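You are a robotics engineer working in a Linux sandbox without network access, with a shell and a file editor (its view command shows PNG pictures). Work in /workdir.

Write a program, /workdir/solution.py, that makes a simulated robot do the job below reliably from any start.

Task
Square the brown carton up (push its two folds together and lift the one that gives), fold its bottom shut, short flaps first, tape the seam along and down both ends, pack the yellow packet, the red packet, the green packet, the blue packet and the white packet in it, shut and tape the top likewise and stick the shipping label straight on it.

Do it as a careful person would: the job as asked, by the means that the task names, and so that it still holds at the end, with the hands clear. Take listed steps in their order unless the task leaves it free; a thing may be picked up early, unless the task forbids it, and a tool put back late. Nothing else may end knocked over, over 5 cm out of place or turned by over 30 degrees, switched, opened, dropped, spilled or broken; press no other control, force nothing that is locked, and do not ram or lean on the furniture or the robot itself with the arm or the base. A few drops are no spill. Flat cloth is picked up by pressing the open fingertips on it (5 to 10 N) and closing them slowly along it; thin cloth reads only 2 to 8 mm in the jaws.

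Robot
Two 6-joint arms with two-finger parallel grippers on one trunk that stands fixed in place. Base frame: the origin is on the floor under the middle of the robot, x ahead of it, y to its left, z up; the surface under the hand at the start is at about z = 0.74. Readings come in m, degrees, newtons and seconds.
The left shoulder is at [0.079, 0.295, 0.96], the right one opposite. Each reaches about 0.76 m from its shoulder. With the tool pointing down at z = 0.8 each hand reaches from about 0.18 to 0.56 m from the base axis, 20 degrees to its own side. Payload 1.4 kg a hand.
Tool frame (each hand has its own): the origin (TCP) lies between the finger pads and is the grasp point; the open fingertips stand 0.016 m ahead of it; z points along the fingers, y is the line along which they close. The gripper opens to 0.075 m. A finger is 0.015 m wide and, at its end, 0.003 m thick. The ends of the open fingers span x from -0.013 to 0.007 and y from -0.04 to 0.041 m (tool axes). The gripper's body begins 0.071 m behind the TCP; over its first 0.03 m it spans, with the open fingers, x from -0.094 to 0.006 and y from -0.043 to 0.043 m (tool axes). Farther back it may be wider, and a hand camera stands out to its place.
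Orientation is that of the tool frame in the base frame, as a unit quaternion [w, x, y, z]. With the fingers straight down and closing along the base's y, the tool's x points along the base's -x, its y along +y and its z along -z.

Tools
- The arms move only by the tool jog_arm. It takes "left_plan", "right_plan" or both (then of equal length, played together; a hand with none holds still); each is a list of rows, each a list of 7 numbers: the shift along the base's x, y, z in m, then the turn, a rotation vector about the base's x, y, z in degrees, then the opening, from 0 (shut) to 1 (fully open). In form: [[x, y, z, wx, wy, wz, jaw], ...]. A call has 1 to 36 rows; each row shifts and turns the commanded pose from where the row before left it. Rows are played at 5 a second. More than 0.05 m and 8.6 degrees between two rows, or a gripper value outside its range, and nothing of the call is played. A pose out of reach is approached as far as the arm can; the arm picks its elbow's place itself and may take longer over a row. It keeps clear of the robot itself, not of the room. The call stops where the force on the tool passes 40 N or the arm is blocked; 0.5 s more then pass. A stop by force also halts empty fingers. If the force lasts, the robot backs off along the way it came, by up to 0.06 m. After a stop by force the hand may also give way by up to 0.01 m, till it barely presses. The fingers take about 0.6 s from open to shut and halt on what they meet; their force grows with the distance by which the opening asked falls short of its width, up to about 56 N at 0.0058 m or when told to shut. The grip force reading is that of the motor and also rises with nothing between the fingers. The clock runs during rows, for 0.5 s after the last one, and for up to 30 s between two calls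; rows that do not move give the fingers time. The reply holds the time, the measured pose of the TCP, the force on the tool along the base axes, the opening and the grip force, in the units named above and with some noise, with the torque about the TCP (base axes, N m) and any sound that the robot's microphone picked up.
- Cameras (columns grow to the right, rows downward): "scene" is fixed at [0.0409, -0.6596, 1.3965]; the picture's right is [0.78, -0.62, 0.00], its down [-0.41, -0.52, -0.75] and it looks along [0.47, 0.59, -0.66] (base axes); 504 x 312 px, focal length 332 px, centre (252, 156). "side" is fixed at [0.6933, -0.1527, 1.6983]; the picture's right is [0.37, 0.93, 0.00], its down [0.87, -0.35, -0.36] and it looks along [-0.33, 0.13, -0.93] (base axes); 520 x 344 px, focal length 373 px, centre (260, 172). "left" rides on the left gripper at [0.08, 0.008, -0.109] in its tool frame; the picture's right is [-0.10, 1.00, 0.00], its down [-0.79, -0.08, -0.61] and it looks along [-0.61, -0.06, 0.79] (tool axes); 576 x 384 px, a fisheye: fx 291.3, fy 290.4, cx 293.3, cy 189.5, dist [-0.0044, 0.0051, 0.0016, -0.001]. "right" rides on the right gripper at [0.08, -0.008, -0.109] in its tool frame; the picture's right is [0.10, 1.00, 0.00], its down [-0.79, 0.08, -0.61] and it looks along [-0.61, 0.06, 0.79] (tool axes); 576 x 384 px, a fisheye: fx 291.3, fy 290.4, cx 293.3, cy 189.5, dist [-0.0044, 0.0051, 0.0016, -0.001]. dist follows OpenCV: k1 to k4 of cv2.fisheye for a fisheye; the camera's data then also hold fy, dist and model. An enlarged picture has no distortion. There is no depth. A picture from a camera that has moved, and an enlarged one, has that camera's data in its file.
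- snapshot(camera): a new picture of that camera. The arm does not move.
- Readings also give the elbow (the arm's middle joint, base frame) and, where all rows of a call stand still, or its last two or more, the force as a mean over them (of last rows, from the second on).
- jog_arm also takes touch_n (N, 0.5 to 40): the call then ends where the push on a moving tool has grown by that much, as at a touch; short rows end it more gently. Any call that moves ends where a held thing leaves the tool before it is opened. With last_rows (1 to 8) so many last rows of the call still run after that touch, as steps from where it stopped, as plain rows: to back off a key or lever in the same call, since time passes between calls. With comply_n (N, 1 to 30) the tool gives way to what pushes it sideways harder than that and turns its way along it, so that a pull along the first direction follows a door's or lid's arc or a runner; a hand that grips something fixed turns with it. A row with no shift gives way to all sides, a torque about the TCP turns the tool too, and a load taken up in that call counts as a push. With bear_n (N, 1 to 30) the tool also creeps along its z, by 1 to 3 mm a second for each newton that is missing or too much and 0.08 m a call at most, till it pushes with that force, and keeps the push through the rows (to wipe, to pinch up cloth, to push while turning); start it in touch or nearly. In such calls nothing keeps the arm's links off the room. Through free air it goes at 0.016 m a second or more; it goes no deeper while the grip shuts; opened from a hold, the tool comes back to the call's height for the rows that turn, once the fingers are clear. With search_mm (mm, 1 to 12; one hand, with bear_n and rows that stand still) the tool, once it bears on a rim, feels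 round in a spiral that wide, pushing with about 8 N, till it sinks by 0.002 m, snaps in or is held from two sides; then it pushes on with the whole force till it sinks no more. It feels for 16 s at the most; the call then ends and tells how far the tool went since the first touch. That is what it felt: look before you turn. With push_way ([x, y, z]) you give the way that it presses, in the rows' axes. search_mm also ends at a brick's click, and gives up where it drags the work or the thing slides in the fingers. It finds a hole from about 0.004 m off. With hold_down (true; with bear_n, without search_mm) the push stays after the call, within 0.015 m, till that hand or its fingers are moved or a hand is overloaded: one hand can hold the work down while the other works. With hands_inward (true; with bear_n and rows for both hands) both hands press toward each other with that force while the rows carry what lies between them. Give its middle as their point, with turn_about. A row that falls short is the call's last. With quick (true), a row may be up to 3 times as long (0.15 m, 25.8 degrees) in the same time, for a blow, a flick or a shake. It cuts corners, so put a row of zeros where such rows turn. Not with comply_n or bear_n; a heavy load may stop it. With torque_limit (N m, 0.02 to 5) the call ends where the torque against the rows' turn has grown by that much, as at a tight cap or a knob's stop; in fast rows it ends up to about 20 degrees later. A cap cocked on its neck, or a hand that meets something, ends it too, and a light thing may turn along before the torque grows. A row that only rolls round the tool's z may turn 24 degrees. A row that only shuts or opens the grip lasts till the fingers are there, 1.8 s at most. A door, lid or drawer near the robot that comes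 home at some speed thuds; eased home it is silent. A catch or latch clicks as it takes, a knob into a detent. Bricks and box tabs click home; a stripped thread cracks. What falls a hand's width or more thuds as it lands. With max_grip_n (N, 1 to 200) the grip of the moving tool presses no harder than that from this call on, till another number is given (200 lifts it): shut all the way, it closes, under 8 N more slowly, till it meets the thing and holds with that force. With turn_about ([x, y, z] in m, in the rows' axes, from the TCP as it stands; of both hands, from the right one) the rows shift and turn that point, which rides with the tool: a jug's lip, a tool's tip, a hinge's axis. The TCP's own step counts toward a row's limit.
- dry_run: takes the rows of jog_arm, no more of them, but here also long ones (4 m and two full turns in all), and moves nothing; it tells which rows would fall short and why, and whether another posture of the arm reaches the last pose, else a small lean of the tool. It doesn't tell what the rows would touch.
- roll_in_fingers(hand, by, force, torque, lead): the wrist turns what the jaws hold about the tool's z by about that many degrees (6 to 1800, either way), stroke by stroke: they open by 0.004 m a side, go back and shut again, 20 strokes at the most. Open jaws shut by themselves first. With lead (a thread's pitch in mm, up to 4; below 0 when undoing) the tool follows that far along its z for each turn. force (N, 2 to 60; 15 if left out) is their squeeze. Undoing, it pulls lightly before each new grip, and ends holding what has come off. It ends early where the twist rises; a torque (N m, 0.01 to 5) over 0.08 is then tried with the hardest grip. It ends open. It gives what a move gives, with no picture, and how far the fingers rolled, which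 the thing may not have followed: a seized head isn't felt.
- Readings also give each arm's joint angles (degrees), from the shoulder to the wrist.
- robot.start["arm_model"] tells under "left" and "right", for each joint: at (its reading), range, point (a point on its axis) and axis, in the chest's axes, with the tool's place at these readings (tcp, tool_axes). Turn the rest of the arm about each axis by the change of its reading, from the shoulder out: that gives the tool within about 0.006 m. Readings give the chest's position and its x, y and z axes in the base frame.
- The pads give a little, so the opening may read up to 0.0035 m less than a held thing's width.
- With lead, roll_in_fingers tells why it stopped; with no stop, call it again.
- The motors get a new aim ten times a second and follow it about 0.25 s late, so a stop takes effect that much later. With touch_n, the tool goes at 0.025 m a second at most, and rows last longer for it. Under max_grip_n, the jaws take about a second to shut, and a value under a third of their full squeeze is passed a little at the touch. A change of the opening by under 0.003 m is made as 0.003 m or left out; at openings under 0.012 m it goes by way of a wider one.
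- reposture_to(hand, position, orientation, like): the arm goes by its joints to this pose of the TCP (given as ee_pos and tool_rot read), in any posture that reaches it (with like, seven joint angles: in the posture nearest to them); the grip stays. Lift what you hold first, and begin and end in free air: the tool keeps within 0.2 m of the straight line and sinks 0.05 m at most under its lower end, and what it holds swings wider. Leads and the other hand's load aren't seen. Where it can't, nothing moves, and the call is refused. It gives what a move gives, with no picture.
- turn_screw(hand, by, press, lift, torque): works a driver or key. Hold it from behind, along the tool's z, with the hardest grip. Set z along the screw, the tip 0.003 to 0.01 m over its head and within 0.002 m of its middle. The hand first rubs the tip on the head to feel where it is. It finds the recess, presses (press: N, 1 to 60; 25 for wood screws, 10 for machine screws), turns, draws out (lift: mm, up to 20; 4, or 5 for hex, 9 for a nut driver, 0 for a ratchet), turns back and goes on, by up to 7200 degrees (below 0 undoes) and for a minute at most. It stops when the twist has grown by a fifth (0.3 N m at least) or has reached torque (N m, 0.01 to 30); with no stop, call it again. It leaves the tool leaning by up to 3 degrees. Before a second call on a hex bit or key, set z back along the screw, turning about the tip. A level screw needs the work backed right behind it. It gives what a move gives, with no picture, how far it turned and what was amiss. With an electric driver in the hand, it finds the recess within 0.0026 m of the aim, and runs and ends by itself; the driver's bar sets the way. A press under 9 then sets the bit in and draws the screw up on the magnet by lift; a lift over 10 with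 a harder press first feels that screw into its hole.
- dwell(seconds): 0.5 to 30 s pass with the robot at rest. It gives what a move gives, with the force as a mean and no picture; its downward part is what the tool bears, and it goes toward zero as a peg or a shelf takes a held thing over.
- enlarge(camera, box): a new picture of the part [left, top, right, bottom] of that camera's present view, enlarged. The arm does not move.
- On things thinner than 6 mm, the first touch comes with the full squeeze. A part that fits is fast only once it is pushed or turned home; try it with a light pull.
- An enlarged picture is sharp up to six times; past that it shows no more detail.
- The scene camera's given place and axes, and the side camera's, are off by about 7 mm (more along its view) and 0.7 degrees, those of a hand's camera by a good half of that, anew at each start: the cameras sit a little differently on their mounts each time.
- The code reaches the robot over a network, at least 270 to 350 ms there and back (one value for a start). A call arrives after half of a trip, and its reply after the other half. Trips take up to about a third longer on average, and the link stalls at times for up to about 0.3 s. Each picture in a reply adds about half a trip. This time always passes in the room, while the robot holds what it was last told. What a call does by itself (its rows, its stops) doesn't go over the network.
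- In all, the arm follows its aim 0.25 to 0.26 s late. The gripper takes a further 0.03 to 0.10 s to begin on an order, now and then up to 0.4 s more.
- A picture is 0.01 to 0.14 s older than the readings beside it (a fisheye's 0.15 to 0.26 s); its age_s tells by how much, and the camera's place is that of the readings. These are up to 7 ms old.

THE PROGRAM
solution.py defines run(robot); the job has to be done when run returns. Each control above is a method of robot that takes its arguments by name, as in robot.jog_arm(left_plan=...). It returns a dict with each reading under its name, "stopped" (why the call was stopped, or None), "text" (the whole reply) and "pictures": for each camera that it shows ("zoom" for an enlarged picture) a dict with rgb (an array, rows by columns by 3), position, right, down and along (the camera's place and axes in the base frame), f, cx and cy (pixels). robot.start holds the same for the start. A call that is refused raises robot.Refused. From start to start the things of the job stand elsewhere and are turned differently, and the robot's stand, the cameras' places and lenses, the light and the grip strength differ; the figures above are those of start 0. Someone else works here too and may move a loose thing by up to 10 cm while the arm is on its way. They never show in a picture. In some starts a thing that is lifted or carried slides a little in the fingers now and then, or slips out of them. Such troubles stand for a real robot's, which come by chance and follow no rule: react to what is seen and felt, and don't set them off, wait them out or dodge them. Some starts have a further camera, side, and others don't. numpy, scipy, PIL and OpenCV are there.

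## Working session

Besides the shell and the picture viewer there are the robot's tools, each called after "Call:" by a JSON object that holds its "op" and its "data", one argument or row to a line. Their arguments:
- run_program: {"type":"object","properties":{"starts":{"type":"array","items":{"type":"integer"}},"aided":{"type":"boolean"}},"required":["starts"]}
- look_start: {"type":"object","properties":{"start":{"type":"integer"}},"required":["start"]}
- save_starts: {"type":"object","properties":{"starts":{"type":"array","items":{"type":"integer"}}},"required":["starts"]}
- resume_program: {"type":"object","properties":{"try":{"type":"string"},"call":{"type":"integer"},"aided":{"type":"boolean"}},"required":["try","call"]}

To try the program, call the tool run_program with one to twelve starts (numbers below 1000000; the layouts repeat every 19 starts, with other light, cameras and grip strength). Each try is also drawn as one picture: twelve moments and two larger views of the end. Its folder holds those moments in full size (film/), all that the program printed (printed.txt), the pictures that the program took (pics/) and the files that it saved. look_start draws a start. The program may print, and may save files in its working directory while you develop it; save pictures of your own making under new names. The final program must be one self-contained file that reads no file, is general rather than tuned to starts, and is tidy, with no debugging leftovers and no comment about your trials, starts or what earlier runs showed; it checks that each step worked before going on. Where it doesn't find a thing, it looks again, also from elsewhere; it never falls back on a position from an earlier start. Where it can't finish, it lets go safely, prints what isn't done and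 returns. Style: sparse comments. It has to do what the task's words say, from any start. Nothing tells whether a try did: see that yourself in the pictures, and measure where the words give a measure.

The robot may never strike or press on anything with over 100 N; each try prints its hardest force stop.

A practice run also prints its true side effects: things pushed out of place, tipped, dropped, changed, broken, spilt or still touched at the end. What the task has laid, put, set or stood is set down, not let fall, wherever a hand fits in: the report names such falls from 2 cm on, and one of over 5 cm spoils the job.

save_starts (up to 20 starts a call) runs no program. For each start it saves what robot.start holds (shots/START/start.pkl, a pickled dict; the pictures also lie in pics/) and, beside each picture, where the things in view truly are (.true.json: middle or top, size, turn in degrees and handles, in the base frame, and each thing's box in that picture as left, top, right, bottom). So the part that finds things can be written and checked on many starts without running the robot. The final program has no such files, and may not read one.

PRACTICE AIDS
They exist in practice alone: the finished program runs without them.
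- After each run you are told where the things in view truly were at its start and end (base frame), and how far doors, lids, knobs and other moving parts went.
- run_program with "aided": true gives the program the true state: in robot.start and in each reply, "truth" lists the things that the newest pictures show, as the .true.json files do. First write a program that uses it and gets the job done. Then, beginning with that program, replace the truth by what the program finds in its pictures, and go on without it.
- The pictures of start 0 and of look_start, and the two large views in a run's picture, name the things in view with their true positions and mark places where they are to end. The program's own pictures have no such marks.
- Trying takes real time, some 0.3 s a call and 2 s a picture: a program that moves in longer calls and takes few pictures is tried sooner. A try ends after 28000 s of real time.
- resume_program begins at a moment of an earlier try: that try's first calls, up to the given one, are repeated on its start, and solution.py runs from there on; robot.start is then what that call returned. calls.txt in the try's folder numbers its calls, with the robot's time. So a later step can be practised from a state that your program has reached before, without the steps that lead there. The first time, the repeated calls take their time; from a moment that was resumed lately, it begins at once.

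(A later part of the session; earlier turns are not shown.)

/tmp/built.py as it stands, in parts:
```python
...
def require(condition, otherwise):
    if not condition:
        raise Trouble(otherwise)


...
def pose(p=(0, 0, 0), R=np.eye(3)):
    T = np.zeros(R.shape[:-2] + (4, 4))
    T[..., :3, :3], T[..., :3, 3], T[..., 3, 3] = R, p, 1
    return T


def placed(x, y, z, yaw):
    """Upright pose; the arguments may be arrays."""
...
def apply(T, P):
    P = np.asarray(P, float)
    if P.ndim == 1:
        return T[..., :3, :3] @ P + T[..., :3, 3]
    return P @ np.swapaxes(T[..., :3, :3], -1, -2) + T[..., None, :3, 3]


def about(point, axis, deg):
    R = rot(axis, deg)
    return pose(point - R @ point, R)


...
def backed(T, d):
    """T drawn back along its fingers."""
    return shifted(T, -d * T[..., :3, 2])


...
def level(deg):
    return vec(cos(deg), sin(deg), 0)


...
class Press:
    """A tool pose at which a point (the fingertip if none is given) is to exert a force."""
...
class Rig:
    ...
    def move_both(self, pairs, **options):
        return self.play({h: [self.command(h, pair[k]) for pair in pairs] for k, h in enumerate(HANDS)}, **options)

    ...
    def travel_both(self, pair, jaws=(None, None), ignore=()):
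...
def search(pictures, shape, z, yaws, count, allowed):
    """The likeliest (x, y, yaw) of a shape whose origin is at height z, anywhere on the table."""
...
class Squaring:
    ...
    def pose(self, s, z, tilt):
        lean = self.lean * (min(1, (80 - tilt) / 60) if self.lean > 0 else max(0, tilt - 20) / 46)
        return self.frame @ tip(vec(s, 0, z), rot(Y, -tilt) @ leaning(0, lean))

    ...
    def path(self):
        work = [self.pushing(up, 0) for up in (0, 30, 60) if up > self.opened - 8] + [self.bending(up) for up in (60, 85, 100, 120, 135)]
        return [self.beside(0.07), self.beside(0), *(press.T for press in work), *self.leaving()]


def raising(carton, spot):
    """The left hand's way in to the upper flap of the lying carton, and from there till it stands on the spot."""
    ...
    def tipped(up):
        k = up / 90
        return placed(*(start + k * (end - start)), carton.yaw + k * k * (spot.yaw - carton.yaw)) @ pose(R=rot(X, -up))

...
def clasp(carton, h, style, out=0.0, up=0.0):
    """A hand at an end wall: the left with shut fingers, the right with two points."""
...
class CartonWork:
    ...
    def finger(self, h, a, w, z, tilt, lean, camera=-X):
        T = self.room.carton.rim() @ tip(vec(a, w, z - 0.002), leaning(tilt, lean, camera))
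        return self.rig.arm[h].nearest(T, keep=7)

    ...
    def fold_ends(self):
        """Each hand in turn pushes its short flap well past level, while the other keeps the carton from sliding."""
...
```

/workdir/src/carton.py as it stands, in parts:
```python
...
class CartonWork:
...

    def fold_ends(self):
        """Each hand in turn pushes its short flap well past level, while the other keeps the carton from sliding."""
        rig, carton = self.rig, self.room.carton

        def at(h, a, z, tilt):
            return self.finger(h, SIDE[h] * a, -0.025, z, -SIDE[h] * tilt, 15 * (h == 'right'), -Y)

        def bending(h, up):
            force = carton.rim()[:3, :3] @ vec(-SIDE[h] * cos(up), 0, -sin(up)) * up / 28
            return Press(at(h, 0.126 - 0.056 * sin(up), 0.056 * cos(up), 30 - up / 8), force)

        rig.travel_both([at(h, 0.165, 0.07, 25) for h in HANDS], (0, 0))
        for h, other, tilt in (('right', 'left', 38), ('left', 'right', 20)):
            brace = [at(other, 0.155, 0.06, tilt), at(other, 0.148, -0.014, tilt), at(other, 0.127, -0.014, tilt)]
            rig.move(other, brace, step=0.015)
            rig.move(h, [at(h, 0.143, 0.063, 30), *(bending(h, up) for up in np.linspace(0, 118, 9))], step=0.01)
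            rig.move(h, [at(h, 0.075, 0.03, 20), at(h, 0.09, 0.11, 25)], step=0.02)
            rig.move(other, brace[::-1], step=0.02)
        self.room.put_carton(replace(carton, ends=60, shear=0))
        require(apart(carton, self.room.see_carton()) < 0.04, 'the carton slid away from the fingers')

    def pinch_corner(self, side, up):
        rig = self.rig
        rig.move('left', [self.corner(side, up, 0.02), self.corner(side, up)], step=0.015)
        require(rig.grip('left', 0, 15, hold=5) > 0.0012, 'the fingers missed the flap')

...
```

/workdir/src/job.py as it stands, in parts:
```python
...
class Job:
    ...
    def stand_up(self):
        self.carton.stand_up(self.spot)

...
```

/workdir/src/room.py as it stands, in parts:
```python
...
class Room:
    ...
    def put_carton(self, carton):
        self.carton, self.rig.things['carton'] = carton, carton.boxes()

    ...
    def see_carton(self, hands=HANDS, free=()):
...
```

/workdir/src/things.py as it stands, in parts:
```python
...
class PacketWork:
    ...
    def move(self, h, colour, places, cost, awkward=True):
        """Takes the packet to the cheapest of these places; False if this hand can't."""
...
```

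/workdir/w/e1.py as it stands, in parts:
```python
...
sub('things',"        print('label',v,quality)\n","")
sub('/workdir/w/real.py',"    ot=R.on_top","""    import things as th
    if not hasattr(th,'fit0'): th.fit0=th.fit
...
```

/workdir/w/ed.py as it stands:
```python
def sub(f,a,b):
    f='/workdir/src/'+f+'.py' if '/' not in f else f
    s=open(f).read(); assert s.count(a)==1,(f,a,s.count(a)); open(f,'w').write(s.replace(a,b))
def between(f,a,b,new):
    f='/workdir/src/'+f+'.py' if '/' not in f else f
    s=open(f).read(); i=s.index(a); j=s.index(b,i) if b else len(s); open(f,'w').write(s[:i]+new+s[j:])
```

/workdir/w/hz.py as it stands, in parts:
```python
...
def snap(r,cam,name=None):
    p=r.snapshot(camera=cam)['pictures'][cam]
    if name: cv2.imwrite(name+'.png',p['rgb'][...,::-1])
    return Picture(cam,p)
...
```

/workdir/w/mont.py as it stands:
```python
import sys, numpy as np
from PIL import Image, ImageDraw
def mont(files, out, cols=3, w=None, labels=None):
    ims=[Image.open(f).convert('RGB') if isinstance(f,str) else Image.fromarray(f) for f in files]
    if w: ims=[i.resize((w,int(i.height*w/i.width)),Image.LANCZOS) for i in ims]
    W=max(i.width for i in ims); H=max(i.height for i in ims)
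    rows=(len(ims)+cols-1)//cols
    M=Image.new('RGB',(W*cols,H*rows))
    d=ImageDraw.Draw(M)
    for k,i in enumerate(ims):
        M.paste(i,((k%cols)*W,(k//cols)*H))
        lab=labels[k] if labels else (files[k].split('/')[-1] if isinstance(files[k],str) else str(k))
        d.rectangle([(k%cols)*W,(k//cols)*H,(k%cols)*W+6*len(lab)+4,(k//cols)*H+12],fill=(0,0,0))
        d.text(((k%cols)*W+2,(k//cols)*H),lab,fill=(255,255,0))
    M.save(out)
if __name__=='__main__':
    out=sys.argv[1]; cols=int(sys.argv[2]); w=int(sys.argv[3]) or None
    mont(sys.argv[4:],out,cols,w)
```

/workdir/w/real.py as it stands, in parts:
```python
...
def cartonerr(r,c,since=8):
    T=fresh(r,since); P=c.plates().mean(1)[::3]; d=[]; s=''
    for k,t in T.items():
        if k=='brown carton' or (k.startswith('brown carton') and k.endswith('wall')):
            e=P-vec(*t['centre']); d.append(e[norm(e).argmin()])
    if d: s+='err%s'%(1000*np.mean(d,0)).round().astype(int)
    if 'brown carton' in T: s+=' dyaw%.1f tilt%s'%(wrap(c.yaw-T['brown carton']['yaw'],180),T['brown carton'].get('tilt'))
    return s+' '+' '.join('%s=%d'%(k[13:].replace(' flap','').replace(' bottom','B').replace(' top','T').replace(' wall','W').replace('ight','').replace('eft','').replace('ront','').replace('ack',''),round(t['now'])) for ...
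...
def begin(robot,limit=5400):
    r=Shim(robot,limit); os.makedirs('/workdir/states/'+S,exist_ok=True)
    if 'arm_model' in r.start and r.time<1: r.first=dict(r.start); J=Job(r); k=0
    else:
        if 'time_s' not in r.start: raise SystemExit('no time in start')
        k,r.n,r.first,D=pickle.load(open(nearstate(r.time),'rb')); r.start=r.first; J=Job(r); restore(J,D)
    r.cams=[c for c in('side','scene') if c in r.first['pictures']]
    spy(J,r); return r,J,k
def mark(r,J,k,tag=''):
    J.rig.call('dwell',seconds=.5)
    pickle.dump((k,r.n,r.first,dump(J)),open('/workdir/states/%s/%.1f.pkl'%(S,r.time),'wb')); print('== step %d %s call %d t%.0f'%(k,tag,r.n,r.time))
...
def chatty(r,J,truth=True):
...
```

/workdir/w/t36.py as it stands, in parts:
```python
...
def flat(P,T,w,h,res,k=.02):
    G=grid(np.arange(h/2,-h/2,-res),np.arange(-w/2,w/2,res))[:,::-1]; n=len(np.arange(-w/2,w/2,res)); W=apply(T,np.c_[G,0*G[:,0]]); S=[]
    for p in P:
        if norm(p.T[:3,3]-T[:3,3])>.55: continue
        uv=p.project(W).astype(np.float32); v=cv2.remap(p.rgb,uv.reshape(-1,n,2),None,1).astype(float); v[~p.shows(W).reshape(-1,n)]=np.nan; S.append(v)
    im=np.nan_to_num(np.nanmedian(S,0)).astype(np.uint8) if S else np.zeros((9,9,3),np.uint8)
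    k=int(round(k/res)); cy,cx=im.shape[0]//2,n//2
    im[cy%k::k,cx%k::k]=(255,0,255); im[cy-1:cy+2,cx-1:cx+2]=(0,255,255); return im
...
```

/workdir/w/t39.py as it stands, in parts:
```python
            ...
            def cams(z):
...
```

```bash
cd /workdir; ./lc 098_start0 '== step 4' 14 200; echo; ./lc 098_start2 '== step 4' 10 200; echo; ./lc 098_start12 '== step 4' 20 200; echo; ./lc 098_start13 '== step 4' 20 200; echo; ./lc 095_start1 '== step 4' 14 200; python3 w/mont.py /tmp/a.jpg 1 1500 runs/098_start0/step_trouble*.jpg runs/098_start2/step_trouble162.jpg
```

```text
== step 4 standing it up call 99 t248
 #109 fit True q0.91 (0.391 -0.219 -81 sh6 L e0 n0 f0) err[ 4 -1 -1] dyaw0.7 tilt0 bW=98 lW=82 rW=82
 #120 fit True q0.85 (0.396 -0.173 -41 sh11 S e0 n0 f0) err[ 5 -1 -1] dyaw0.6 bW=100 lW=80 rW=80
 now (0.396 -0.173 -41 sh11 S e0 n0 f0) err[ 5 -1 -1] dyaw0.6 bW=100 lW=80 rW=80
== step 5 folding the bottom call 123 t324
!! TROUBLE folding the bottom : stopped in row 21 (right hand): the force on the tool passed its limit at 48 N (the readings are from after the stop); the commanded pose is now the measured one ['fold
 t350 l p[ 0.265 -0.094 0.915] e[-12. 7. -10.] er3.9 F[-2.4 0.7 0.5] o0.0000 g16 q[ 61 10 119 17 100 105]
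 t350 r p[ 0.465 -0.258 0.936] e[0. 0. 0.] er0.0 F[-6.7 -1.5 -1.7] o0.0002 g1 q[ 3 29 77 66 71 -47]
 #136 fit True q0.85 (0.383 -0.147 -35 sh13 S e0 n0 f0) err[ 6 0 -1] dyaw0.4 bW=103 lW=77 rB=5 rW=77
 #146 fit True q0.84 (0.397 -0.152 -36 sh13 S e0 n0 f0) err[ 7 -2 -1] dyaw0.2 bW=102 lW=78 rB=5 rW=78
!! TROUBLE folding the bottom : stopped in row 21 (right hand): the force on the tool passed its limit at 48 N (the readings are from after the stop); the commanded pose is now the measured one ['fold
 t411 l p[ 0.251 -0.081 0.911] e[-20. 11. -15.] er6.3 F[-0.7 0.7 0.3] o0.0000 g17 q[ 63 8 122 20 102 109]
 t411 r p[ 0.463 -0.23 0.935] e[0. 0. 0.] er0.0 F[ 0.4 -1.6 2.7] o0.0000 g1 q[ 7 33 72 71 70 -48]
 #159 fit True q0.80 (0.376 -0.126 -32 sh12 S e0 n0 f0) err[ 5 -1 -1] dyaw0.2 bW=101 lW=79 rB=5 rW=79

== step 4 standing it up call 116 t296
 #126 fit True q0.88 (0.411 -0.177 -84 sh6 L e0 n0 f0) err[ 3 4 -1] dyaw0.1 tilt0 bW=98 lW=82 rW=82
 #137 fit True q0.86 (0.401 -0.175 -41 sh12 S e0 n0 f0) err[ 4 3 -1] dyaw0.1 bW=99 lW=81 rW=81
 now (0.401 -0.175 -41 sh12 S e0 n0 f0) err[ 4 3 -1] dyaw0.1 bW=99 lW=81 rW=81
== step 5 folding the bottom call 140 t367
 #154 fit False q0.20 (0.401 -0.175 -41 sh0 S e60 n0 f0) err[35 33 -1] dyaw-23.9 bW=116 lW=64 rB=7 rW=64
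 #158 fit False q0.30 (0.401 -0.175 -41 sh0 S e60 n0 f0) err[35 33 -1] dyaw-23.9 bW=116 lW=64 rB=7 rW=64
 #162 fit False q0.34 (0.401 -0.175 -41 sh0 S e60 n0 f0) err[35 33 -1] dyaw-23.9 bW=116 lW=64 rB=7 rW=64
!! TROUBLE folding the bottom : the carton is not as expected ['fold:73', 'fold_flaps:431', 'fold_ends:361', 'see_carton:221'] call 162
 t430 l p[ 0.305 -0.054 1.106] e[ 1. 2. -2.] er1.2 F[ 3.9 -5.7 4.5] o0.0750 g0 q[45 12 74 63 75 91]

== step 4 standing it up call 93 t235
 #103 fit True q0.81 (0.375 -0.238 -90 sh-3 L e0 n0 f0) err[ 3 3 -1] dyaw0.2 tilt0 bW=90 lW=90 rW=90
 #114 fit True q0.90 (0.397 -0.183 -41 sh-3 S e0 n0 f0) err[ 5 -1 -1] dyaw0.5 bW=87 lW=93 rW=93
 now (0.397 -0.183 -41 sh-3 S e0 n0 f0) err[ 5 -1 -1] dyaw0.5 bW=87 lW=93 rW=93
== step 5 folding the bottom call 117 t303
 #131 fit True q0.59 (0.399 -0.210 -39 sh0 S e60 n0 f0) err[ 1 0 -1] dyaw-2.4 bW=93 lB=5 lW=87 rB=63 rW=87
!! TROUBLE folding the bottom : the fingers missed the flap ['fold:73', 'fold_flaps:433', 'fold_near:382', 'pinch_corner:366', 'require:26'] call 136
 t374 l p[ 0.272 -0.213 0.99 ] e[3. 2. 1.] er0.6 F[-1.3 2.4 -0.1] o0.0000 g46 q[ 74 28 88 7 121 18]
 t374 r p[ 0.38 -0.15 0.929] e[-1. 1. 2.] er0.6 F[-1.3 1.1 2.5] o0.0000 g46 q[ 4 36 85 72 49 31]
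 #144 fit True q0.70 (0.428 -0.237 -34 sh0 S e60 n-1 f-3) err[ 5 1 -1] dyaw-0.5 lB=5 rB=63
 #154 fit True q0.75 (0.417 -0.177 -42 sh0 S e60 n-1 f-3) err[ 5 2 -1] dyaw0.2 bW=93 lB=5 lW=87 rB=63 rW=87
 #164 fit True q0.53 (0.383 -0.151 -39 sh0 S e60 n-1 f-3) err[-2 6 -1] dyaw-1.0 bW=93 lB=5 lW=87 rB=63 rW=87
 #178 fit True q0.76 (0.384 -0.158 -38 sh0 S e60 n-1 f-3) err[ 3 1 -1] dyaw-0.3 lB=67 rB=64
 #194 fit True q0.83 (0.393 -0.156 -40 sh0 S e90 n90 f-3) err[ 4 -2 -1] dyaw-0.7 bW=91 lW=89 rW=89
 #207 fit True q0.80 (0.391 -0.153 -40 sh0 S e90 n90 f90) err[ 4 6 -1] dyaw-0.6 bT=-2
 now (0.391 -0.153 -40 sh0 S e90 n90 f90) err[ 4 7 -1] dyaw-0.6 bT=-2 
== step 6 taping the bottom call 210 t584
 #212 see gun True [ 0.447 -0.502] err[5 1 0] dyaw0.9
 sight droop -0.3 shift [-1.6 0. 2.2]
 sight droop 0.5 shift [-1.2 0. 2.2]

== step 4 standing it up call 121 t344
 #133 fit True q0.78 (0.385 -0.178 -42 sh2 S e0 n0 f0) err[ 4 0 -1] dyaw1.2 bW=90 lW=90 rW=90
 now (0.385 -0.178 -42 sh2 S e0 n0 f0) err[ 4 0 -1] dyaw1.2 bW=90 lW=90 rW=90
== step 5 folding the bottom call 136 t389
 #150 fit True q0.78 (0.386 -0.193 -38 sh0 S e60 n0 f0) err[ 2 1 -1] dyaw0.3 bW=93 lB=6 lW=87 rB=62 rW=87
!! TROUBLE folding the bottom : the fingers missed the flap ['fold:73', 'fold_flaps:433', 'fold_near:382', 'pinch_corner:366', 'require:26'] call 155
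 t470 l p[ 0.258 -0.204 0.99 ] e[ 1. -2. 2.] er0.3 F[-0.4 3.2 -1.1] o0.0000 g27 q[ 78 25 91 8 125 22]
 t470 r p[ 0.365 -0.133 0.931] e[-2. 1. 5.] er0.5 F[-2. 0.5 2.1] o0.0000 g0 q[ 8 31 93 68 49 33]
 #163 fit True q0.74 (0.407 -0.215 -32 sh0 S e60 n2 f-2) err[-2 3 -1] dyaw-0.3 lB=7 rB=63
 #173 fit True q0.70 (0.387 -0.175 -38 sh0 S e60 n2 f-2) err[ 1 1 -1] dyaw-1.2 bW=93 lB=7 lW=87 rB=63 rW=87
 #187 fit True q0.71 (0.382 -0.173 -37 sh0 S e60 n2 f-2) err[ 0 1 -1] dyaw-0.4 lB=61 rB=63
 #203 fit True q0.89 (0.397 -0.193 -41 sh0 S e90 n90 f-2) err[ 5 -6 -1] dyaw-1.7 fB=85 fT=4 rB=89
 #216 fit True q0.85 (0.397 -0.186 -40 sh0 S e90 n90 f90) err[ 7 7 -1] dyaw-1.2
 now (0.397 -0.186 -40 sh0 S e90 n90 f90) err[ 6 8 -1] dyaw-1.2 
== step 6 taping the bottom call 219 t659
 #221 see gun True [ 0.427 -0.524] err[5 2 0] dyaw0.7
 sight droop 0.2 shift [0. 0. 7.]
 sight droop 0.8 shift [-0.2 0. 7. ]
 roller right end [rip, rip rip] a139 w-0 z25 lean-2 side-1 yaw1 F[-8. -2. -8.] tq[ 0.05 -0.03 0.05] o0.0218
 roller right half [rip, rip] a-16 w-8 z10 lean-1 side1 yaw1 F[6. 1. 3.] tq[0.05 0.14 0.05] o0.0218

== step 4 standing it up call 90 t226
 #100 fit True q0.73 (0.380 -0.187 -81 sh-0 L e0 n0 f0) err[ 0 13 0] dyaw-0.3 tilt0 bW=100 lW=80 rW=80
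 #111 fit True q0.93 (0.405 -0.181 -42 sh12 S e0 n0 f0) err[ 5 1 -1] dyaw0.3 bW=101 lW=79 rW=79
 now (0.405 -0.181 -42 sh12 S e0 n0 f0) err[ 5 1 -1] dyaw0.3 bW=101 lW=79 rW=79
== step 5 folding the bottom call 114 t293
 #122 fit True q0.85 (0.373 -0.153 -39 sh0 S e60 n0 f0) err[ 1 1 -1] dyaw-1.1 lB=57 rB=12
 >> 340s ['the right forearm leant on something, up to 11 N']
 >> 342s ['the right forearm leant on something, up to 11 N']
 >> 346s ['the right forearm leant on something, up to 12 N']
 >> 349s ['the right forearm leant on something, up to 12 N']
 >> 351s ['the right forearm leant on something, up to 9 N']
!! TROUBLE folding the bottom : stopped in row 2 (left hand): the held thing left the tool; the commanded pose is now the measured one ['fold:70', 'fold_flaps:387', 'fold_near:343', 'move:118', 'play:
 t360 l p[ 0.282 -0.125 0.996] e[ 5. -7. 38.] er8.6 F[-0.4 -0.2 1.3] o0.0328 g7 q[ 55 12 140 -57 81 61]
 t360 r p[ 0.444 -0.162 0.986] e[0. 0. 0.] er0.0 F[-1.2 0. -0.1] o0.0000 g38 q[13 28 68 78 84 51]
```

View /tmp/a.jpg

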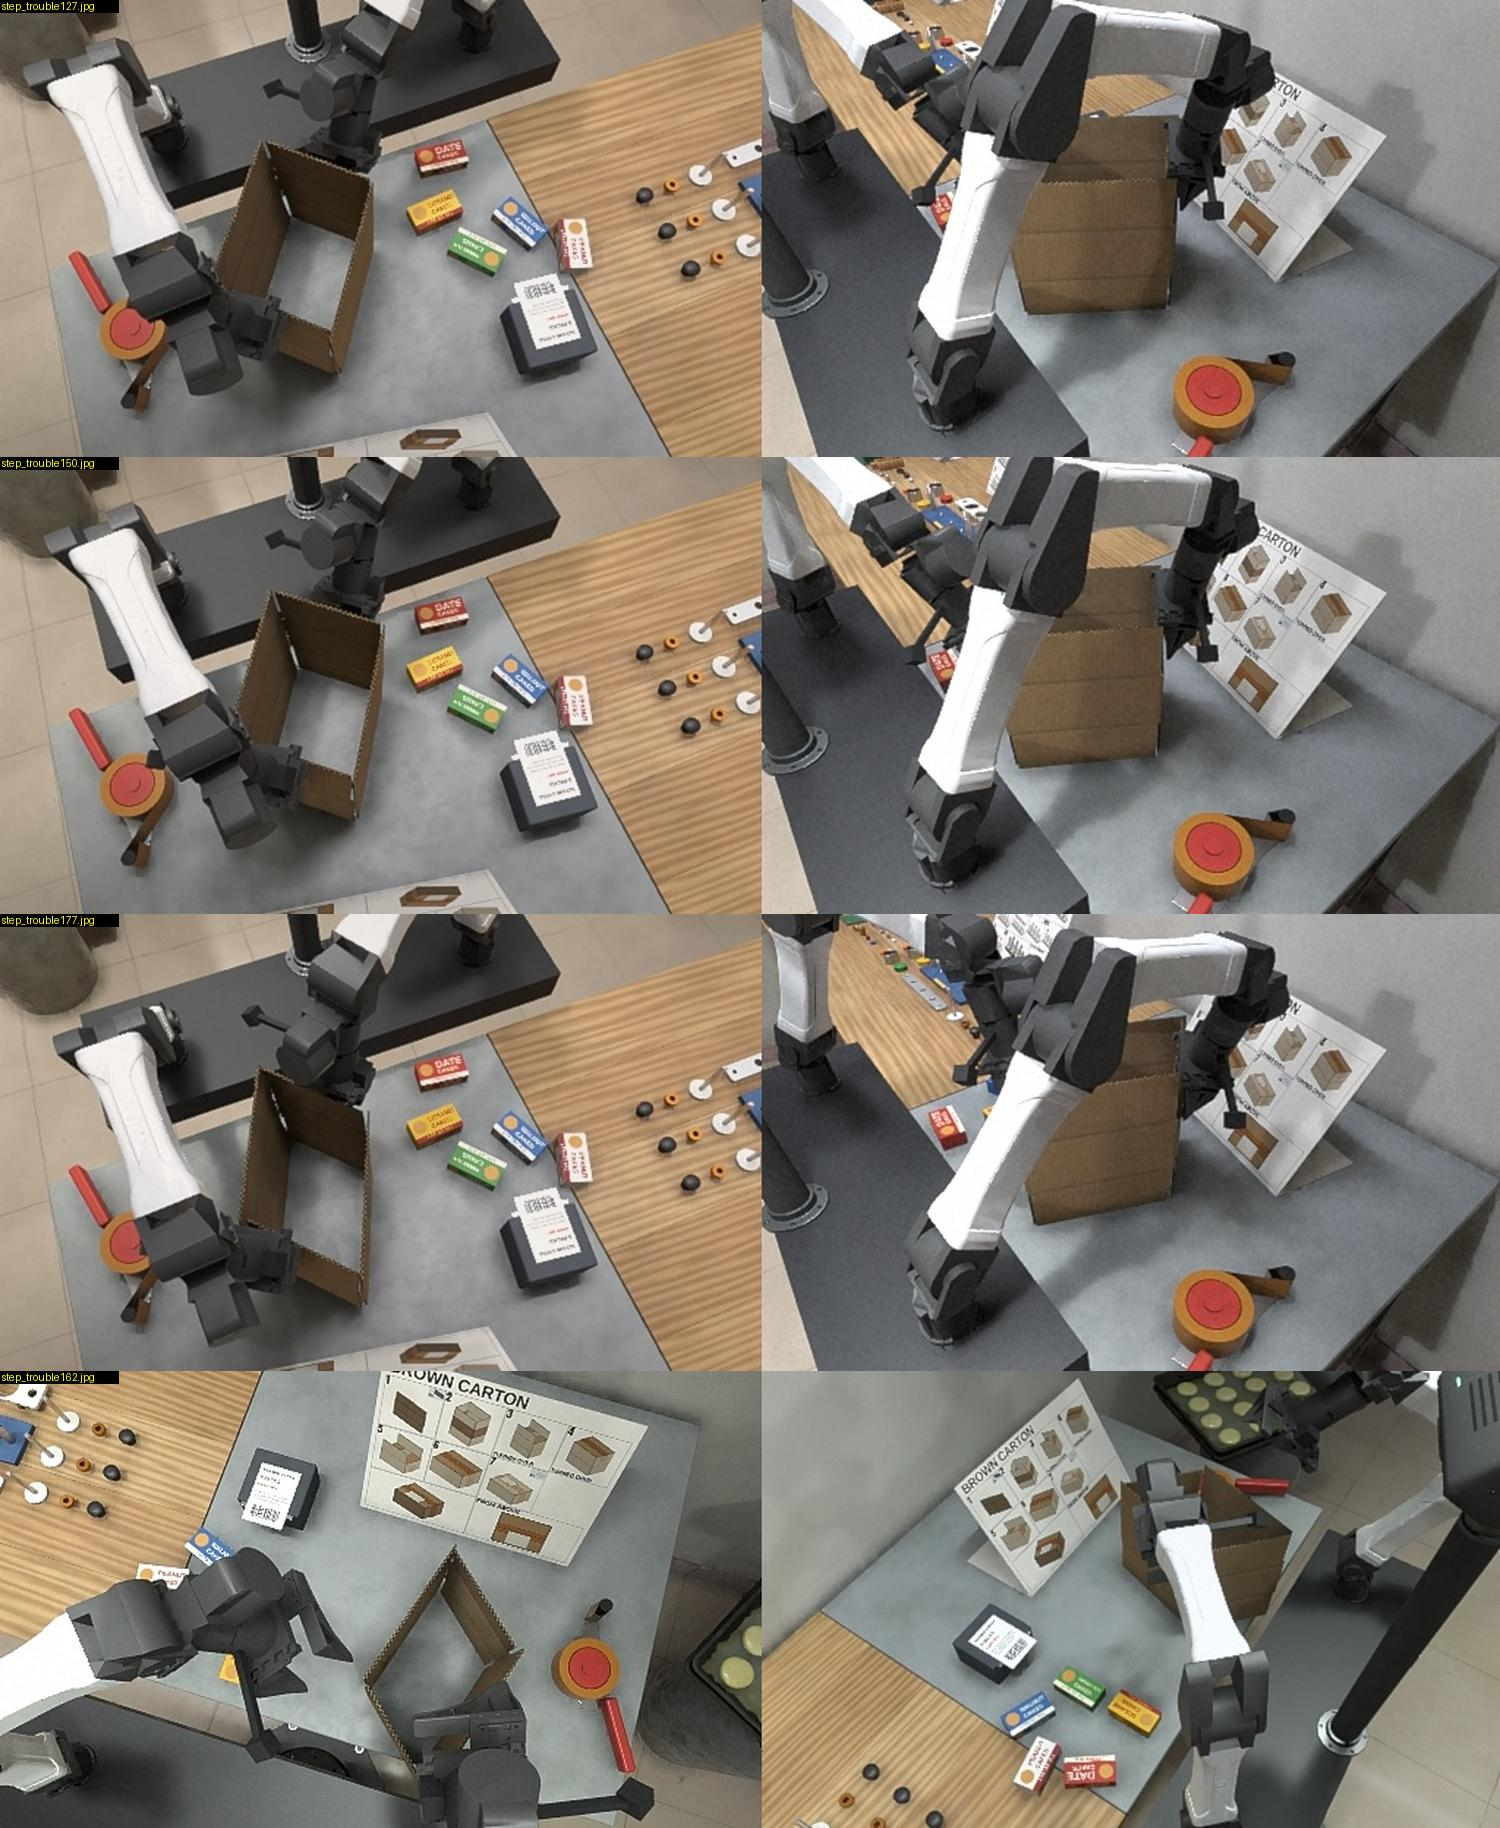

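```bash
cd /workdir; cat > w/t103.py <<'EOF'
import re,glob,sys
for d in sorted(sum((glob.glob('/workdir/runs/%s_*'%a) for a in sys.argv[1:]),[])):
    out=[];k=0;n5=0
    for l in open(d+'/log.txt'):
        m=re.match(r'== step (\d+)',l)
        if m: k=int(m[1]); out.append('|%d'%k) if 3<=k<=5 else 0
        m=re.match(r'\s+#\d+ fit (\w+) q(\S+) \((\S+) (\S+) (\S+) sh(\S+) (\w+)',l)
        if m and k in(3,4,5):
            if k==5:
                n5+=1
                if n5>1: continue
            b=re.search(r'bW=(\d+)',l); w=re.search(r'[lr]W=(\d+)',l); t=int(b[1])-90 if b else 90-int(w[1]) if w else '?'
            out.append('%s(%s,%s,%s)%s:%s'%(m[7],m[3][1:4],m[4][:1]+m[4][2:5],m[5],m[6],t)+(' '+' '.join(re.findall(r'[lr]B=\d+',l)) if k==5 else ''))
    print(d[14:],*out)
EOF
python3 w/t103.py 095 098
```

```text
095_start0 |3 L(.38,-.18,-88)87:88 L(.37,-.18,-88)87:88 L(.37,-.18,-89)87:88 L(.37,-.18,-88)87:88 L(.38,-.18,-89)87:88 L(.37,-.18,-88)87:88
095_start1 |3 L(.35,-.11,-90)87:88 L(.35,-.12,-91)8:9 L(.34,-.15,-95)-0:1 |4 L(.38,-.18,-81)-0:10 S(.40,-.18,-42)12:11 |5 S(.37,-.15,-39)0:2 lB=57 rB=12
095_start10 |3 L(.41,-.14,-72)87:88 L(.42,-.18,-82)7:9 |4 S(.41,-.14,-42)10:9 |5 S(.41,-.14,-43)0:2 lB=60 rB=63
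095_start2
095_start3
095_start4
095_start6 |3 L(.46,-.28,-77)87:88 L(.46,-.32,-87)7:8 |4 L(.46,-.29,-89)7:8 S(.41,-.18,-41)-1:0 |5 S(.41,-.18,-41)0:1 lB=60 rB=61
095_start7 |3 L(.27,-.25,-93)87:88 L(.28,-.26,-90)87:88 L(.27,-.25,-91)80:88 L(.28,-.26,-89)87:88 L(.29,-.26,-88)87:88 L(.29,-.30,-90)6:8 L(.29,-.31,-91)7:8 L(.30,-.33,-94)-0:0 |4 L(.34,-.29,-89)-0:5 L(.35,-.27,-90)-0:7 S(.40,-.19,-42)1:1 |5 S(.40,-.19,-42)0:1 lB=63 rB=63
095_start8 |3 L(.35,-.15,-88)87:88 L(.35,-.17,-95)10:10 L(.34,-.19,-96)-1:1 |4 L(.37,-.21,-85)-1:7 S(.39,-.17,-42)12:10 |5 S(.39,-.17,-41)0:2 lB=62 rB=63
095_start9 |3 L(.36,-.19,-79)87:88 L(.37,-.20,-80)7:8 |4 L(.38,-.22,-79)7:7 S(.39,-.17,-42)10:9 |5 S(.39,-.17,-41)0:2 lB=65 rB=63
098_start0 |3 L(.38,-.18,-89)87:88 L(.38,-.20,-90)6:8 |4 L(.39,-.21,-81)6:8 S(.39,-.17,-41)11:10 |5 S(.38,-.14,-35)13:13 rB=5
098_start11
098_start12 |3 L(.36,-.19,-69)87:88 L(.36,-.23,-78)7:8 L(.37,-.25,-82)-3:-2 |4 L(.37,-.23,-90)-3:0 S(.39,-.18,-41)-3:-3 |5 S(.39,-.21,-39)0:3 lB=5 rB=63
098_start13 |3 L(.34,-.22,-99)87:88 L(.34,-.23,-100)7:8 L(.34,-.26,-101)-1:0 |4 S(.38,-.17,-42)2:0 |5 S(.38,-.19,-38)0:3 lB=6 rB=62
098_start14 |3 L(.35,-.21,-99)87:88 L(.34,-.23,-99)6:8 |4 L(.37,-.28,-91)6:9 S(.40,-.18,-43)2:2 |5 S(.39,-.17,-38)2:5 
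098_start15
098_start16 |3 L(.33,-.19,-65)87:88 L(.35,-.19,-79)87:88 L(.37,-.24,-88)6:9 |4 S(.39,-.17,-41)6:4 |5 S(.37,-.16,-37)18:12 
098_start17 |3 L(.35,-.13,-87)87:88 L(.35,-.14,-89)5:8 |4 L(.39,-.19,-81)5:10 S(.40,-.14,-42)12:12 |5 S(.40,-.14,-42)0:27 rB=6
098_start18
098_start2 |3 L(.40,-.16,-90)87:88 L(.40,-.17,-90)6:8 |4 L(.41,-.17,-84)6:8 S(.40,-.17,-41)12:9 |5 S(.40,-.17,-41)0:26 rB=7
098_start7 |3 L(.27,-.25,-94)87:88 L(.33,-.26,-94)87:88 L(.33,-.26,-94)87:88 L(.33,-.26,-94)87:88 L(.32,-.26,-91)87:88 L(.31,-.26,-95)87:88 L(.31,-.28,-95)6:8 |4 L(.35,-.28,-89)6:8 S(.40,-.18,-39)9:6 |5 S(.40,-.18,-39)0:16 rB=12
```

```bash
cd /workdir/w; python3 - <<'EOF'
from ed import *
between('carton','    def fold_ends(self):','    def pinch_corner','''    def fold_ends(self):
        """Both hands push the short flaps well past level. If one flap holds out, the carton slides."""
        rig, carton = self.rig, self.room.carton

        def at(h, a, z, tilt):
            return self.finger(h, SIDE[h] * a, -0.025, z, -SIDE[h] * tilt, 15 * (h == 'right'), -Y)

        def both(*where):
            return [at(h, *where) for h in HANDS]

        def bending(h, up):
            force = carton.rim()[:3, :3] @ vec(-SIDE[h] * cos(up), 0, -sin(up)) * up / 28
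            return Press(at(h, 0.126 - 0.056 * sin(up), 0.056 * cos(up), 30 - up / 8), force)

        rig.travel_both(both(0.165, 0.07, 25), (0, 0))
        rig.move_both([both(0.143, 0.063, 30), *([bending(h, up) for h in HANDS] for up in np.linspace(0, 118, 9))], step=0.01)
        rig.move_both([both(0.075, 0.03, 20), both(0.09, 0.11, 25)], step=0.02)
        self.room.put_carton(replace(carton, ends=60, shear=0))
        slid = apply(inv(carton.at(0)), self.room.see_carton().at(0)[:3, 3])[0]
        require(abs(slid) < 0.02, 'the carton slid away from the fingers')

''')
EOF
cat > ../solution.py <<'EOF'
import sys; sys.path.insert(0,'/workdir/w')
import real
from real import *
def run(robot):
    r,J,k=real.begin(robot); rig=J.rig; R=J.room; C=J.carton; spot=J.spot
    def tr(tag): snap(r,r.cams[0]); print(tag,cartonerr(r,R.carton,.1),rig.force('left').round())
    g=rig.grip
    def grip(h,jaw,*a,**k):
        if jaw==0.034:
            tr('stood'); c=replace(spot,standing=False)
            def at(dx,up):
                s=replace(spot,**dict(zip('xy',apply(spot.at(0),X*dx)))); c=replace(s,standing=False,**dict(zip('xy',apply(s.at(0),-Y*(HALF_SHORT+.1355)))))
                return raising(c,s)[1][up//5]
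            for tag,p in(('flat left 30',[(-.03,90)]),('flat right 30',[(0,90)]),('tipped left 30',[(0,80),(-.03,80),(-.03,90)]),('tipped right 45',[(-.03,80),(.015,80),(.015,90)]),('tipped left 15',[(.015,80),(0,80),(0,90)]),('tipped right 30',[(0,80),(.03,80),(.03,90)]),('tipped left 30',[(.03,80),(0,80),(0,90)])):
                rig.move('left',[at(*x) for x in p],step=.012,hold=1); tr(tag)
        return g(h,jaw,*a,**k)
    rig.grip=grip
    J.stand_up(); rig.grip=g; mark(r,J,5)
    chatty(r,J); C.fold_ends()
EOF
```

```text
(no output)
```

Call:
{"op": "resume_program", "data": {
  "try": "098_start2",
  "call": 116,
  "aided": true
}}

```text
start 2: the program ran to its end; ended at 429 s after 47 calls; force stops 0; side effects: none; picture: runs/099_start2/film.png
truly, at the start (base frame, m): brown carton middle [0.405, -0.08, 0.742], turned -90.0 degrees; yellow packet middle [0.305, 0.13, 0.757], turned 0.0 degrees; brown carton inside top [0.36, -0.08, 0.828], turned -90.0 degrees; red packet middle [0.31, 0.275, 0.757], turned 36.0 degrees; green packet middle [0.452, 0.084, 0.757], turned 176.0 degrees; blue packet middle [0.477, 0.249, 0.757], turned -111.0 degrees; white packet middle [0.594, -0.065, 0.757], turned 83.0 degrees; shipping label middle [0.6, 0.165, 0.815], turned -90.0 degrees; red tape gun middle [0.418, -0.467, 0.769], turned 4.0 degrees; brown carton right bottom flap middle [0.315, -0.285, 0.745], turned to -0.0 degrees (shut 90.0, open 0.0); brown carton back bottom flap middle [0.311, -0.25, 0.752], turned to 0.0 degrees (shut 90.0, open 0.0); brown carton back wall middle [0.405, -0.25, 0.752], turned to 178.0 degrees (shut 90.0, open 0.0); brown carton back top flap middle [0.499, -0.25, 0.752], turned to 0.0 degrees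 (shut 90.0, open 0.0); brown carton left bottom flap middle [0.315, -0.045, 0.749], turned to 0.0 degrees (shut 90.0, open 0.0); brown carton left wall middle [0.405, -0.045, 0.749], turned to 2.0 degrees (shut 90.0, open 0.0); label feeder middle [0.626, 0.165, 0.777], turned -90.0 degrees
truly, at the end (base frame, m): brown carton middle [0.353, -0.248, 0.876], turned -38.0 degrees; yellow packet middle [0.305, 0.13, 0.757], turned 0.0 degrees; brown carton inside top [0.407, -0.18, 0.921], turned -38.0 degrees; red packet middle [0.31, 0.275, 0.757], turned 36.0 degrees; green packet middle [0.428, 0.145, 0.757], turned 180.0 degrees; blue packet middle [0.477, 0.249, 0.757], turned -111.0 degrees; white packet middle [0.398, 0.319, 0.757], turned -80.0 degrees; shipping label middle [0.6, 0.165, 0.815], turned -90.0 degrees; brown carton front bottom flap middle [0.352, -0.249, 0.97], turned to -1.5 degrees (shut 90.0, open 0.0); brown carton left bottom flap middle [0.343, -0.131, 0.942], turned to 63.7 degrees (shut 90.0, open 0.0); brown carton back bottom flap middle [0.466, -0.115, 0.97], turned to -1.5 degrees (shut 90.0, open 0.0); brown carton right bottom flap middle [0.475, -0.232, 0.941], turned to 66.0 degrees (shut 90.0, open 0.0); brown carton left wall middle [0.314, -0.106, 0.876], turned to 87.8 degrees (shut 90.0, open 0.0); brown carton back wall middle [0.466, -0.116, 0.876], turned to 92.2 degrees (shut 90.0, open 0.0); brown carton right wall middle [0.505, -0.257, 0.876], turned to 87.8 degrees (shut 90.0, open 0.0); brown carton front top flap middle [0.353, -0.247, 0.783], turned to 0.9 degrees (shut 90.0, open 0.0)
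truly, parts that move: brown carton right bottom flap turns from 90 (shut) to 0 (open) degrees: -0 at the start, -0 to 124.7 on the way, 66 at the end; brown carton back bottom flap turns from 90 (shut) to 0 (open) degrees: 0 at the start, -8 to 1.2 on the way, -1.5 at the end; brown carton back wall turns from 90 (shut) to 0 (open) degrees: 178 at the start, 45 to 178 on the way, 92.2 at the end; brown carton back top flap turns from 90 (shut) to 0 (open) degrees: 0 at the start, 0 to 0.3 on the way, 0.3 at the end; brown carton left bottom flap turns from 90 (shut) to 0 (open) degrees: 0 at the start, 0 to 119.9 on the way, 63.7 at the end; brown carton left wall turns from 90 (shut) to 0 (open) degrees: 2 at the start, 2 to 135 on the way, 87.8 at the end; brown carton front bottom flap turns from 90 (shut) to 0 (open) degrees: 0 at the start, -1.5 to 0.2 on the way, -1.5 at the end; brown carton left top flap turns from 90 (shut) to 0 (open) degrees: 0 at the start, 0 to 1.1 on the way, 1.1 at the end
```

```bash
cd /workdir; ./lc . . 40 220
```

```text
state /workdir/states/2/296.1.pkl 296.1
 #126 fit True q0.87 (0.410 -0.178 -84 sh6 L e0 n0 f0) err[ 2 4 -1] dyaw0.0 tilt0 bW=97 lW=83 rW=83
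stood err[ 2 4 -1] dyaw0.0 bW=98 lW=82 rW=82 [ 5. -6. 3.]
flat left 30 err[ 21 -16 -2] dyaw0.0 bW=98 lW=82 rW=82 [ 5. -6. 3.]
flat right 30 err[ 9 -5 -2] dyaw0.0 bW=104 lW=76 rW=76 [-6. 6. -2.]
tipped left 30 err[ 20 -14 -1] dyaw-1.0 bW=95 lW=85 rW=85 [ 3. -5. 3.]
tipped right 45 err[-5 5 -1] dyaw-1.0 bW=103 lW=77 rW=77 [ 5. -6. 3.]
tipped left 15 err[ 4 0 -1] dyaw-1.0 bW=100 lW=80 rW=80 [ 2. -2. -0.]
tipped right 30 err[-19 17 -1] dyaw-1.0 bW=102 lW=78 rW=78 [ 5. -7. 2.]
tipped left 30 err[-3 7 -1] dyaw-1.0 bW=94 lW=86 rW=86 [ 5. -6. 3.]
 #152 fit True q0.85 (0.410 -0.180 -40 sh8 S e0 n0 f0) err[ 5 3 -1] dyaw-0.2 bW=94 lW=86 rW=86
== step 5 call 153 t392
 #154 r[ 0.52 -0.302 0.997] e[0 3 0] 1° F[-4 1 -2]
 #155 l[ 0.269 -0.088 0.995] e[ 1 4 -1] 1° F[-4 6 -3]
 #157 l[ 0.334 -0.15 0.9 ] e[ 7 -9 9] 3° F[0 0 5] r[ 0.451 -0.249 0.897] e[-7 6 0] 2° F[8 0 4] lB=120 rB=125 
 #159 l[ 0.327 -0.142 1.035] e[ 2 -1 -2] 1° F[ 4 -7 3] r[ 0.461 -0.258 1.033] e[-2 -2 -3] 1° F[ 8 -1 4] lB=64 rB=66 
 #160 l[ 0.335 -0.165 1.105] e[-2 2 -5] 1° F[ 2 -5 2]
 #162 r[ 0.317 -0.285 1.067] e[-3 3 -3] 1° F[3 0 4]
 #163 fit True q0.84 (0.412 -0.178 -39 sh0 S e60 n0 f0) err[ 3 4 -1] dyaw-1.0 lB=64 rB=66
```

```bash
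cd /workdir/w; python3 - <<'EOF'
from ed import *
between('carton','    def tipped(up):','def clasp(','''    def tipped(up):
        """An open tube that is drawn to the left by its far wall, while on one edge, loses its lean toward lying flat."""
        k, aside = min(up / 75, 1), 0 if carton.floored else np.interp(up, (30, 70, 75, 85), (0, 0.032, 0.032, 0))
        return placed(*(start + k * (end - start) + aside * level(spot.yaw)), carton.yaw + k * k * (spot.yaw - carton.yaw)) @ pose(R=rot(X, -up))

    entry = tipped(0) @ about(hold, X, -12) @ pinch
    lift = [tipped(up) @ about(hinge, X, up / 6 - 15) @ pinch for up in range(0, 91, 5)]
    return [backed(entry, 0.09), entry], lift


''')
EOF
cd ..; ./lc 098_start11 . 46 170; echo; ./lc 098_start18 '== step 2' 24 190
```

```text
 #38 see gun True [ 0.455 -0.454] err[ 0 -2 0] dyaw1.4
 #38 see label False 
 #43 see label False 
 #47 see label False 
 #51 see label False 
 #55 see label False 
 #60 see label False 
 #64 see label False 
!! TROUBLE looking round : the label is nowhere to be seen ['look_round:27', 'survey:111', 'hunt:188'] call 64
 t170 l p[0.27 0.472 1. ] e[0. 2. 0.] er0.9 F[3.1 1.8 0.2] o0.0750 g0 q[-35 6 95 80 90 -36]
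 t170 r p[ 0.424 -0.453 0.894] e[-3. -0. 1.] er1.2 F[-0.6 -0.2 3.4] o0.0750 g0 q[-26 15 111 32 68 -72]
 #106 see gun True [ 0.454 -0.455] err[-1 -3 0] dyaw0.9
 #106 see label True [0.588 0.185] err[-2 -2 0] dyaw0.1
 #106 see green True [0.447 0.205] err[-1 -2 0] dyaw0.8
 #106 see blue True [0.462 0.097] err[-1 -3 0] dyaw0.4
 #106 see red True [0.307 0.213] err[-2 -2 0] dyaw-0.4
 #106 see yellow True [0.336 0.123] err[-1 -2 0] dyaw0.7
 #106 see white True [0.597 0.006] err[-4 -2 0] dyaw-1.1
 #106 fit True q0.89 (0.437 -0.169 -52 sh87 L e0 n0 f0) err[-1 -3 1] dyaw0.2 tilt0 bW=178
 edge 0.216 right -0.604 wood 0.296 leaflet [ 0.84 -0.15] agree [ 87 64 35 63 115 62 46 77 56 15 42 63 15 81 54 74 9 20]
== step 1 laying the tape gun ready call 109 t280
 #111 see gun True [ 0.453 -0.456] err[-2 -4 0] dyaw-0.3
== step 2 making room call 123 t302
 #126 see yellow True [0.339 0.123] err[ 2 -2 0] dyaw0.0
 #136 see white True [0.602 0.004] err[ 1 -4 0] dyaw0.3
 #146 see white False 
 #150 see white False 
 #150 see white False 
 #150 see white False 
 #150 see white True [ 0.678 -0.261] err[ 294 -239 -9] dyaw-86.7 tilt2
!! TROUBLE making room : the white packet has moved ['make_room:52', 'clear_away:131', 'move:107', 'pick:62', 'require:26'] call 150
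 t374 l p[ 0.234 -0.105 0.943] e[-3. 2. -2.] er1.6 F[ 2.8 -11.4 3.1] o0.0750 g0 q[ 73 42 57 81 118 68]
 t374 r p[ 0.27 -0.471 0.999] e[-0. -0. -1.] er0.8 F[ 2.7 -1.2 -0.5] o0.0717 g0 q[-34 9 91 80 90 -33]
 #158 fit True q0.82 (0.439 -0.168 -52 sh87 L e0 n0 f0) err[ 0 -2 1] dyaw0.1 tilt0 bW=178
!! TROUBLE making room : the white packet cannot be moved ['make_room:52', 'clear_away:134'] call 158
 t387 l p[ 0.333 -0.098 0.952] e[-1. 2. 0.] er1.0 F[-0.3 0.8 2.5] o0.0750 g0 q[44 32 77 53 70 78]
 t387 r p[ 0.321 -0.373 1.01 ] e[-4. -2. 0.] er1.1 F[ 3.7 -3.1 3.2] o0.0747 g0 q[-24 -6 105 67 65 -47]
 #166 fit True q0.82 (0.441 -0.169 -52 sh87 L e0 n0 f0) err[ 2 -3 1] dyaw0.0 tilt0 bW=178
!! TROUBLE making room : the white packet cannot be moved ['make_room:52', 'clear_away:134'] call 166
 t397 l p[ 0.387 -0.111 0.975] e[-0. 1. 1.] er1.3 F[-8.3 6.6 -2.9] o0.0750 g0 q[38 49 47 72 59 85]
 t397 r p[ 0.301 -0.35 1.004] e[-1. 1. 0.] er0.8 F[-2.2 -0.1 0.7] o0.0747 g0 q[-15 -8 106 69 77 -35]
 #174 fit True q0.82 (0.442 -0.167 -52 sh87 L e0 n0 f0) err[ 3 -1 0] bW=178
STOPPED at step 2

== step 2 making room call 56 t140
 #59 see yellow True [ 0.407 -0.018] err[2 2 0] dyaw-0.4
!! TROUBLE making room : the yellow packet is not in the fingers ['make_room:52', 'clear_away:131', 'move:107', 'pick:70'] call 61
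 t157 l p[ 0.408 -0.02 0.767] e[-0. -2. 2.] er0.4 F[-7.7 7. 0.8] o0.0001 g0 q[39 68 48 64 90 39]
 t157 r p[ 0.272 -0.471 0.999] e[ 2. -1. -1.] er0.6 F[ 2.8 -1.4 -0.2] o0.0548 g0 q[-34 7 94 79 90 -34]
 #69 fit True q0.82 (0.507 -0.315 -90 sh87 L e0 n0 f0) err[2 0 1] dyaw0.1 tilt0 bW=178
 #74 see yellow True [0.453 0.071] err[-1 4 0] dyaw0.3
 #76 see green True [ 0.549 -0.052] err[-6 -1 0] dyaw-0.9
 #86 see white True [ 0.689 -0.152] err[-1 -7 0] dyaw1.0
!! TROUBLE making room : stopped in row 25 (right hand): the held thing left the tool; the commanded pose is now the measured one ['make_room:52', 'clear_away:131', 'fetch:118', 'move:108', 
 t225 l p[0.272 0.469 1. ] e[ 2. -1. -0.] er0.7 F[ 0.2 -0.6 -1. ] o0.0715 g0 q[-32 8 92 79 90 -33]
 t225 r p[ 0.428 -0.142 0.832] e[0. 0. 0.] er0.0 F[ 0.7 -0.4 0.5] o0.0230 g0 q[ 39 39 94 54 141 101]
!! in recover the left hand finds no place to look from
!! TROUBLE making room : the white packet cannot be moved ['make_room:52', 'clear_away:134'] call 93
 t228 l p[0.272 0.465 1.083] e[ 3. -1. -1.] er1.3 F[-0.2 0.4 -3.8] o0.0715 g0 q[-30 -5 87 79 94 -32]
 t228 r p[ 0.428 -0.142 0.832] e[ 0. -0. 0.] er0.0 F[ 0.1 0.1 -0.5] o0.0000 g11 q[ 39 39 94 54 141 101]
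!! in recover the left hand finds no place to look from
STOPPED at step 2
```

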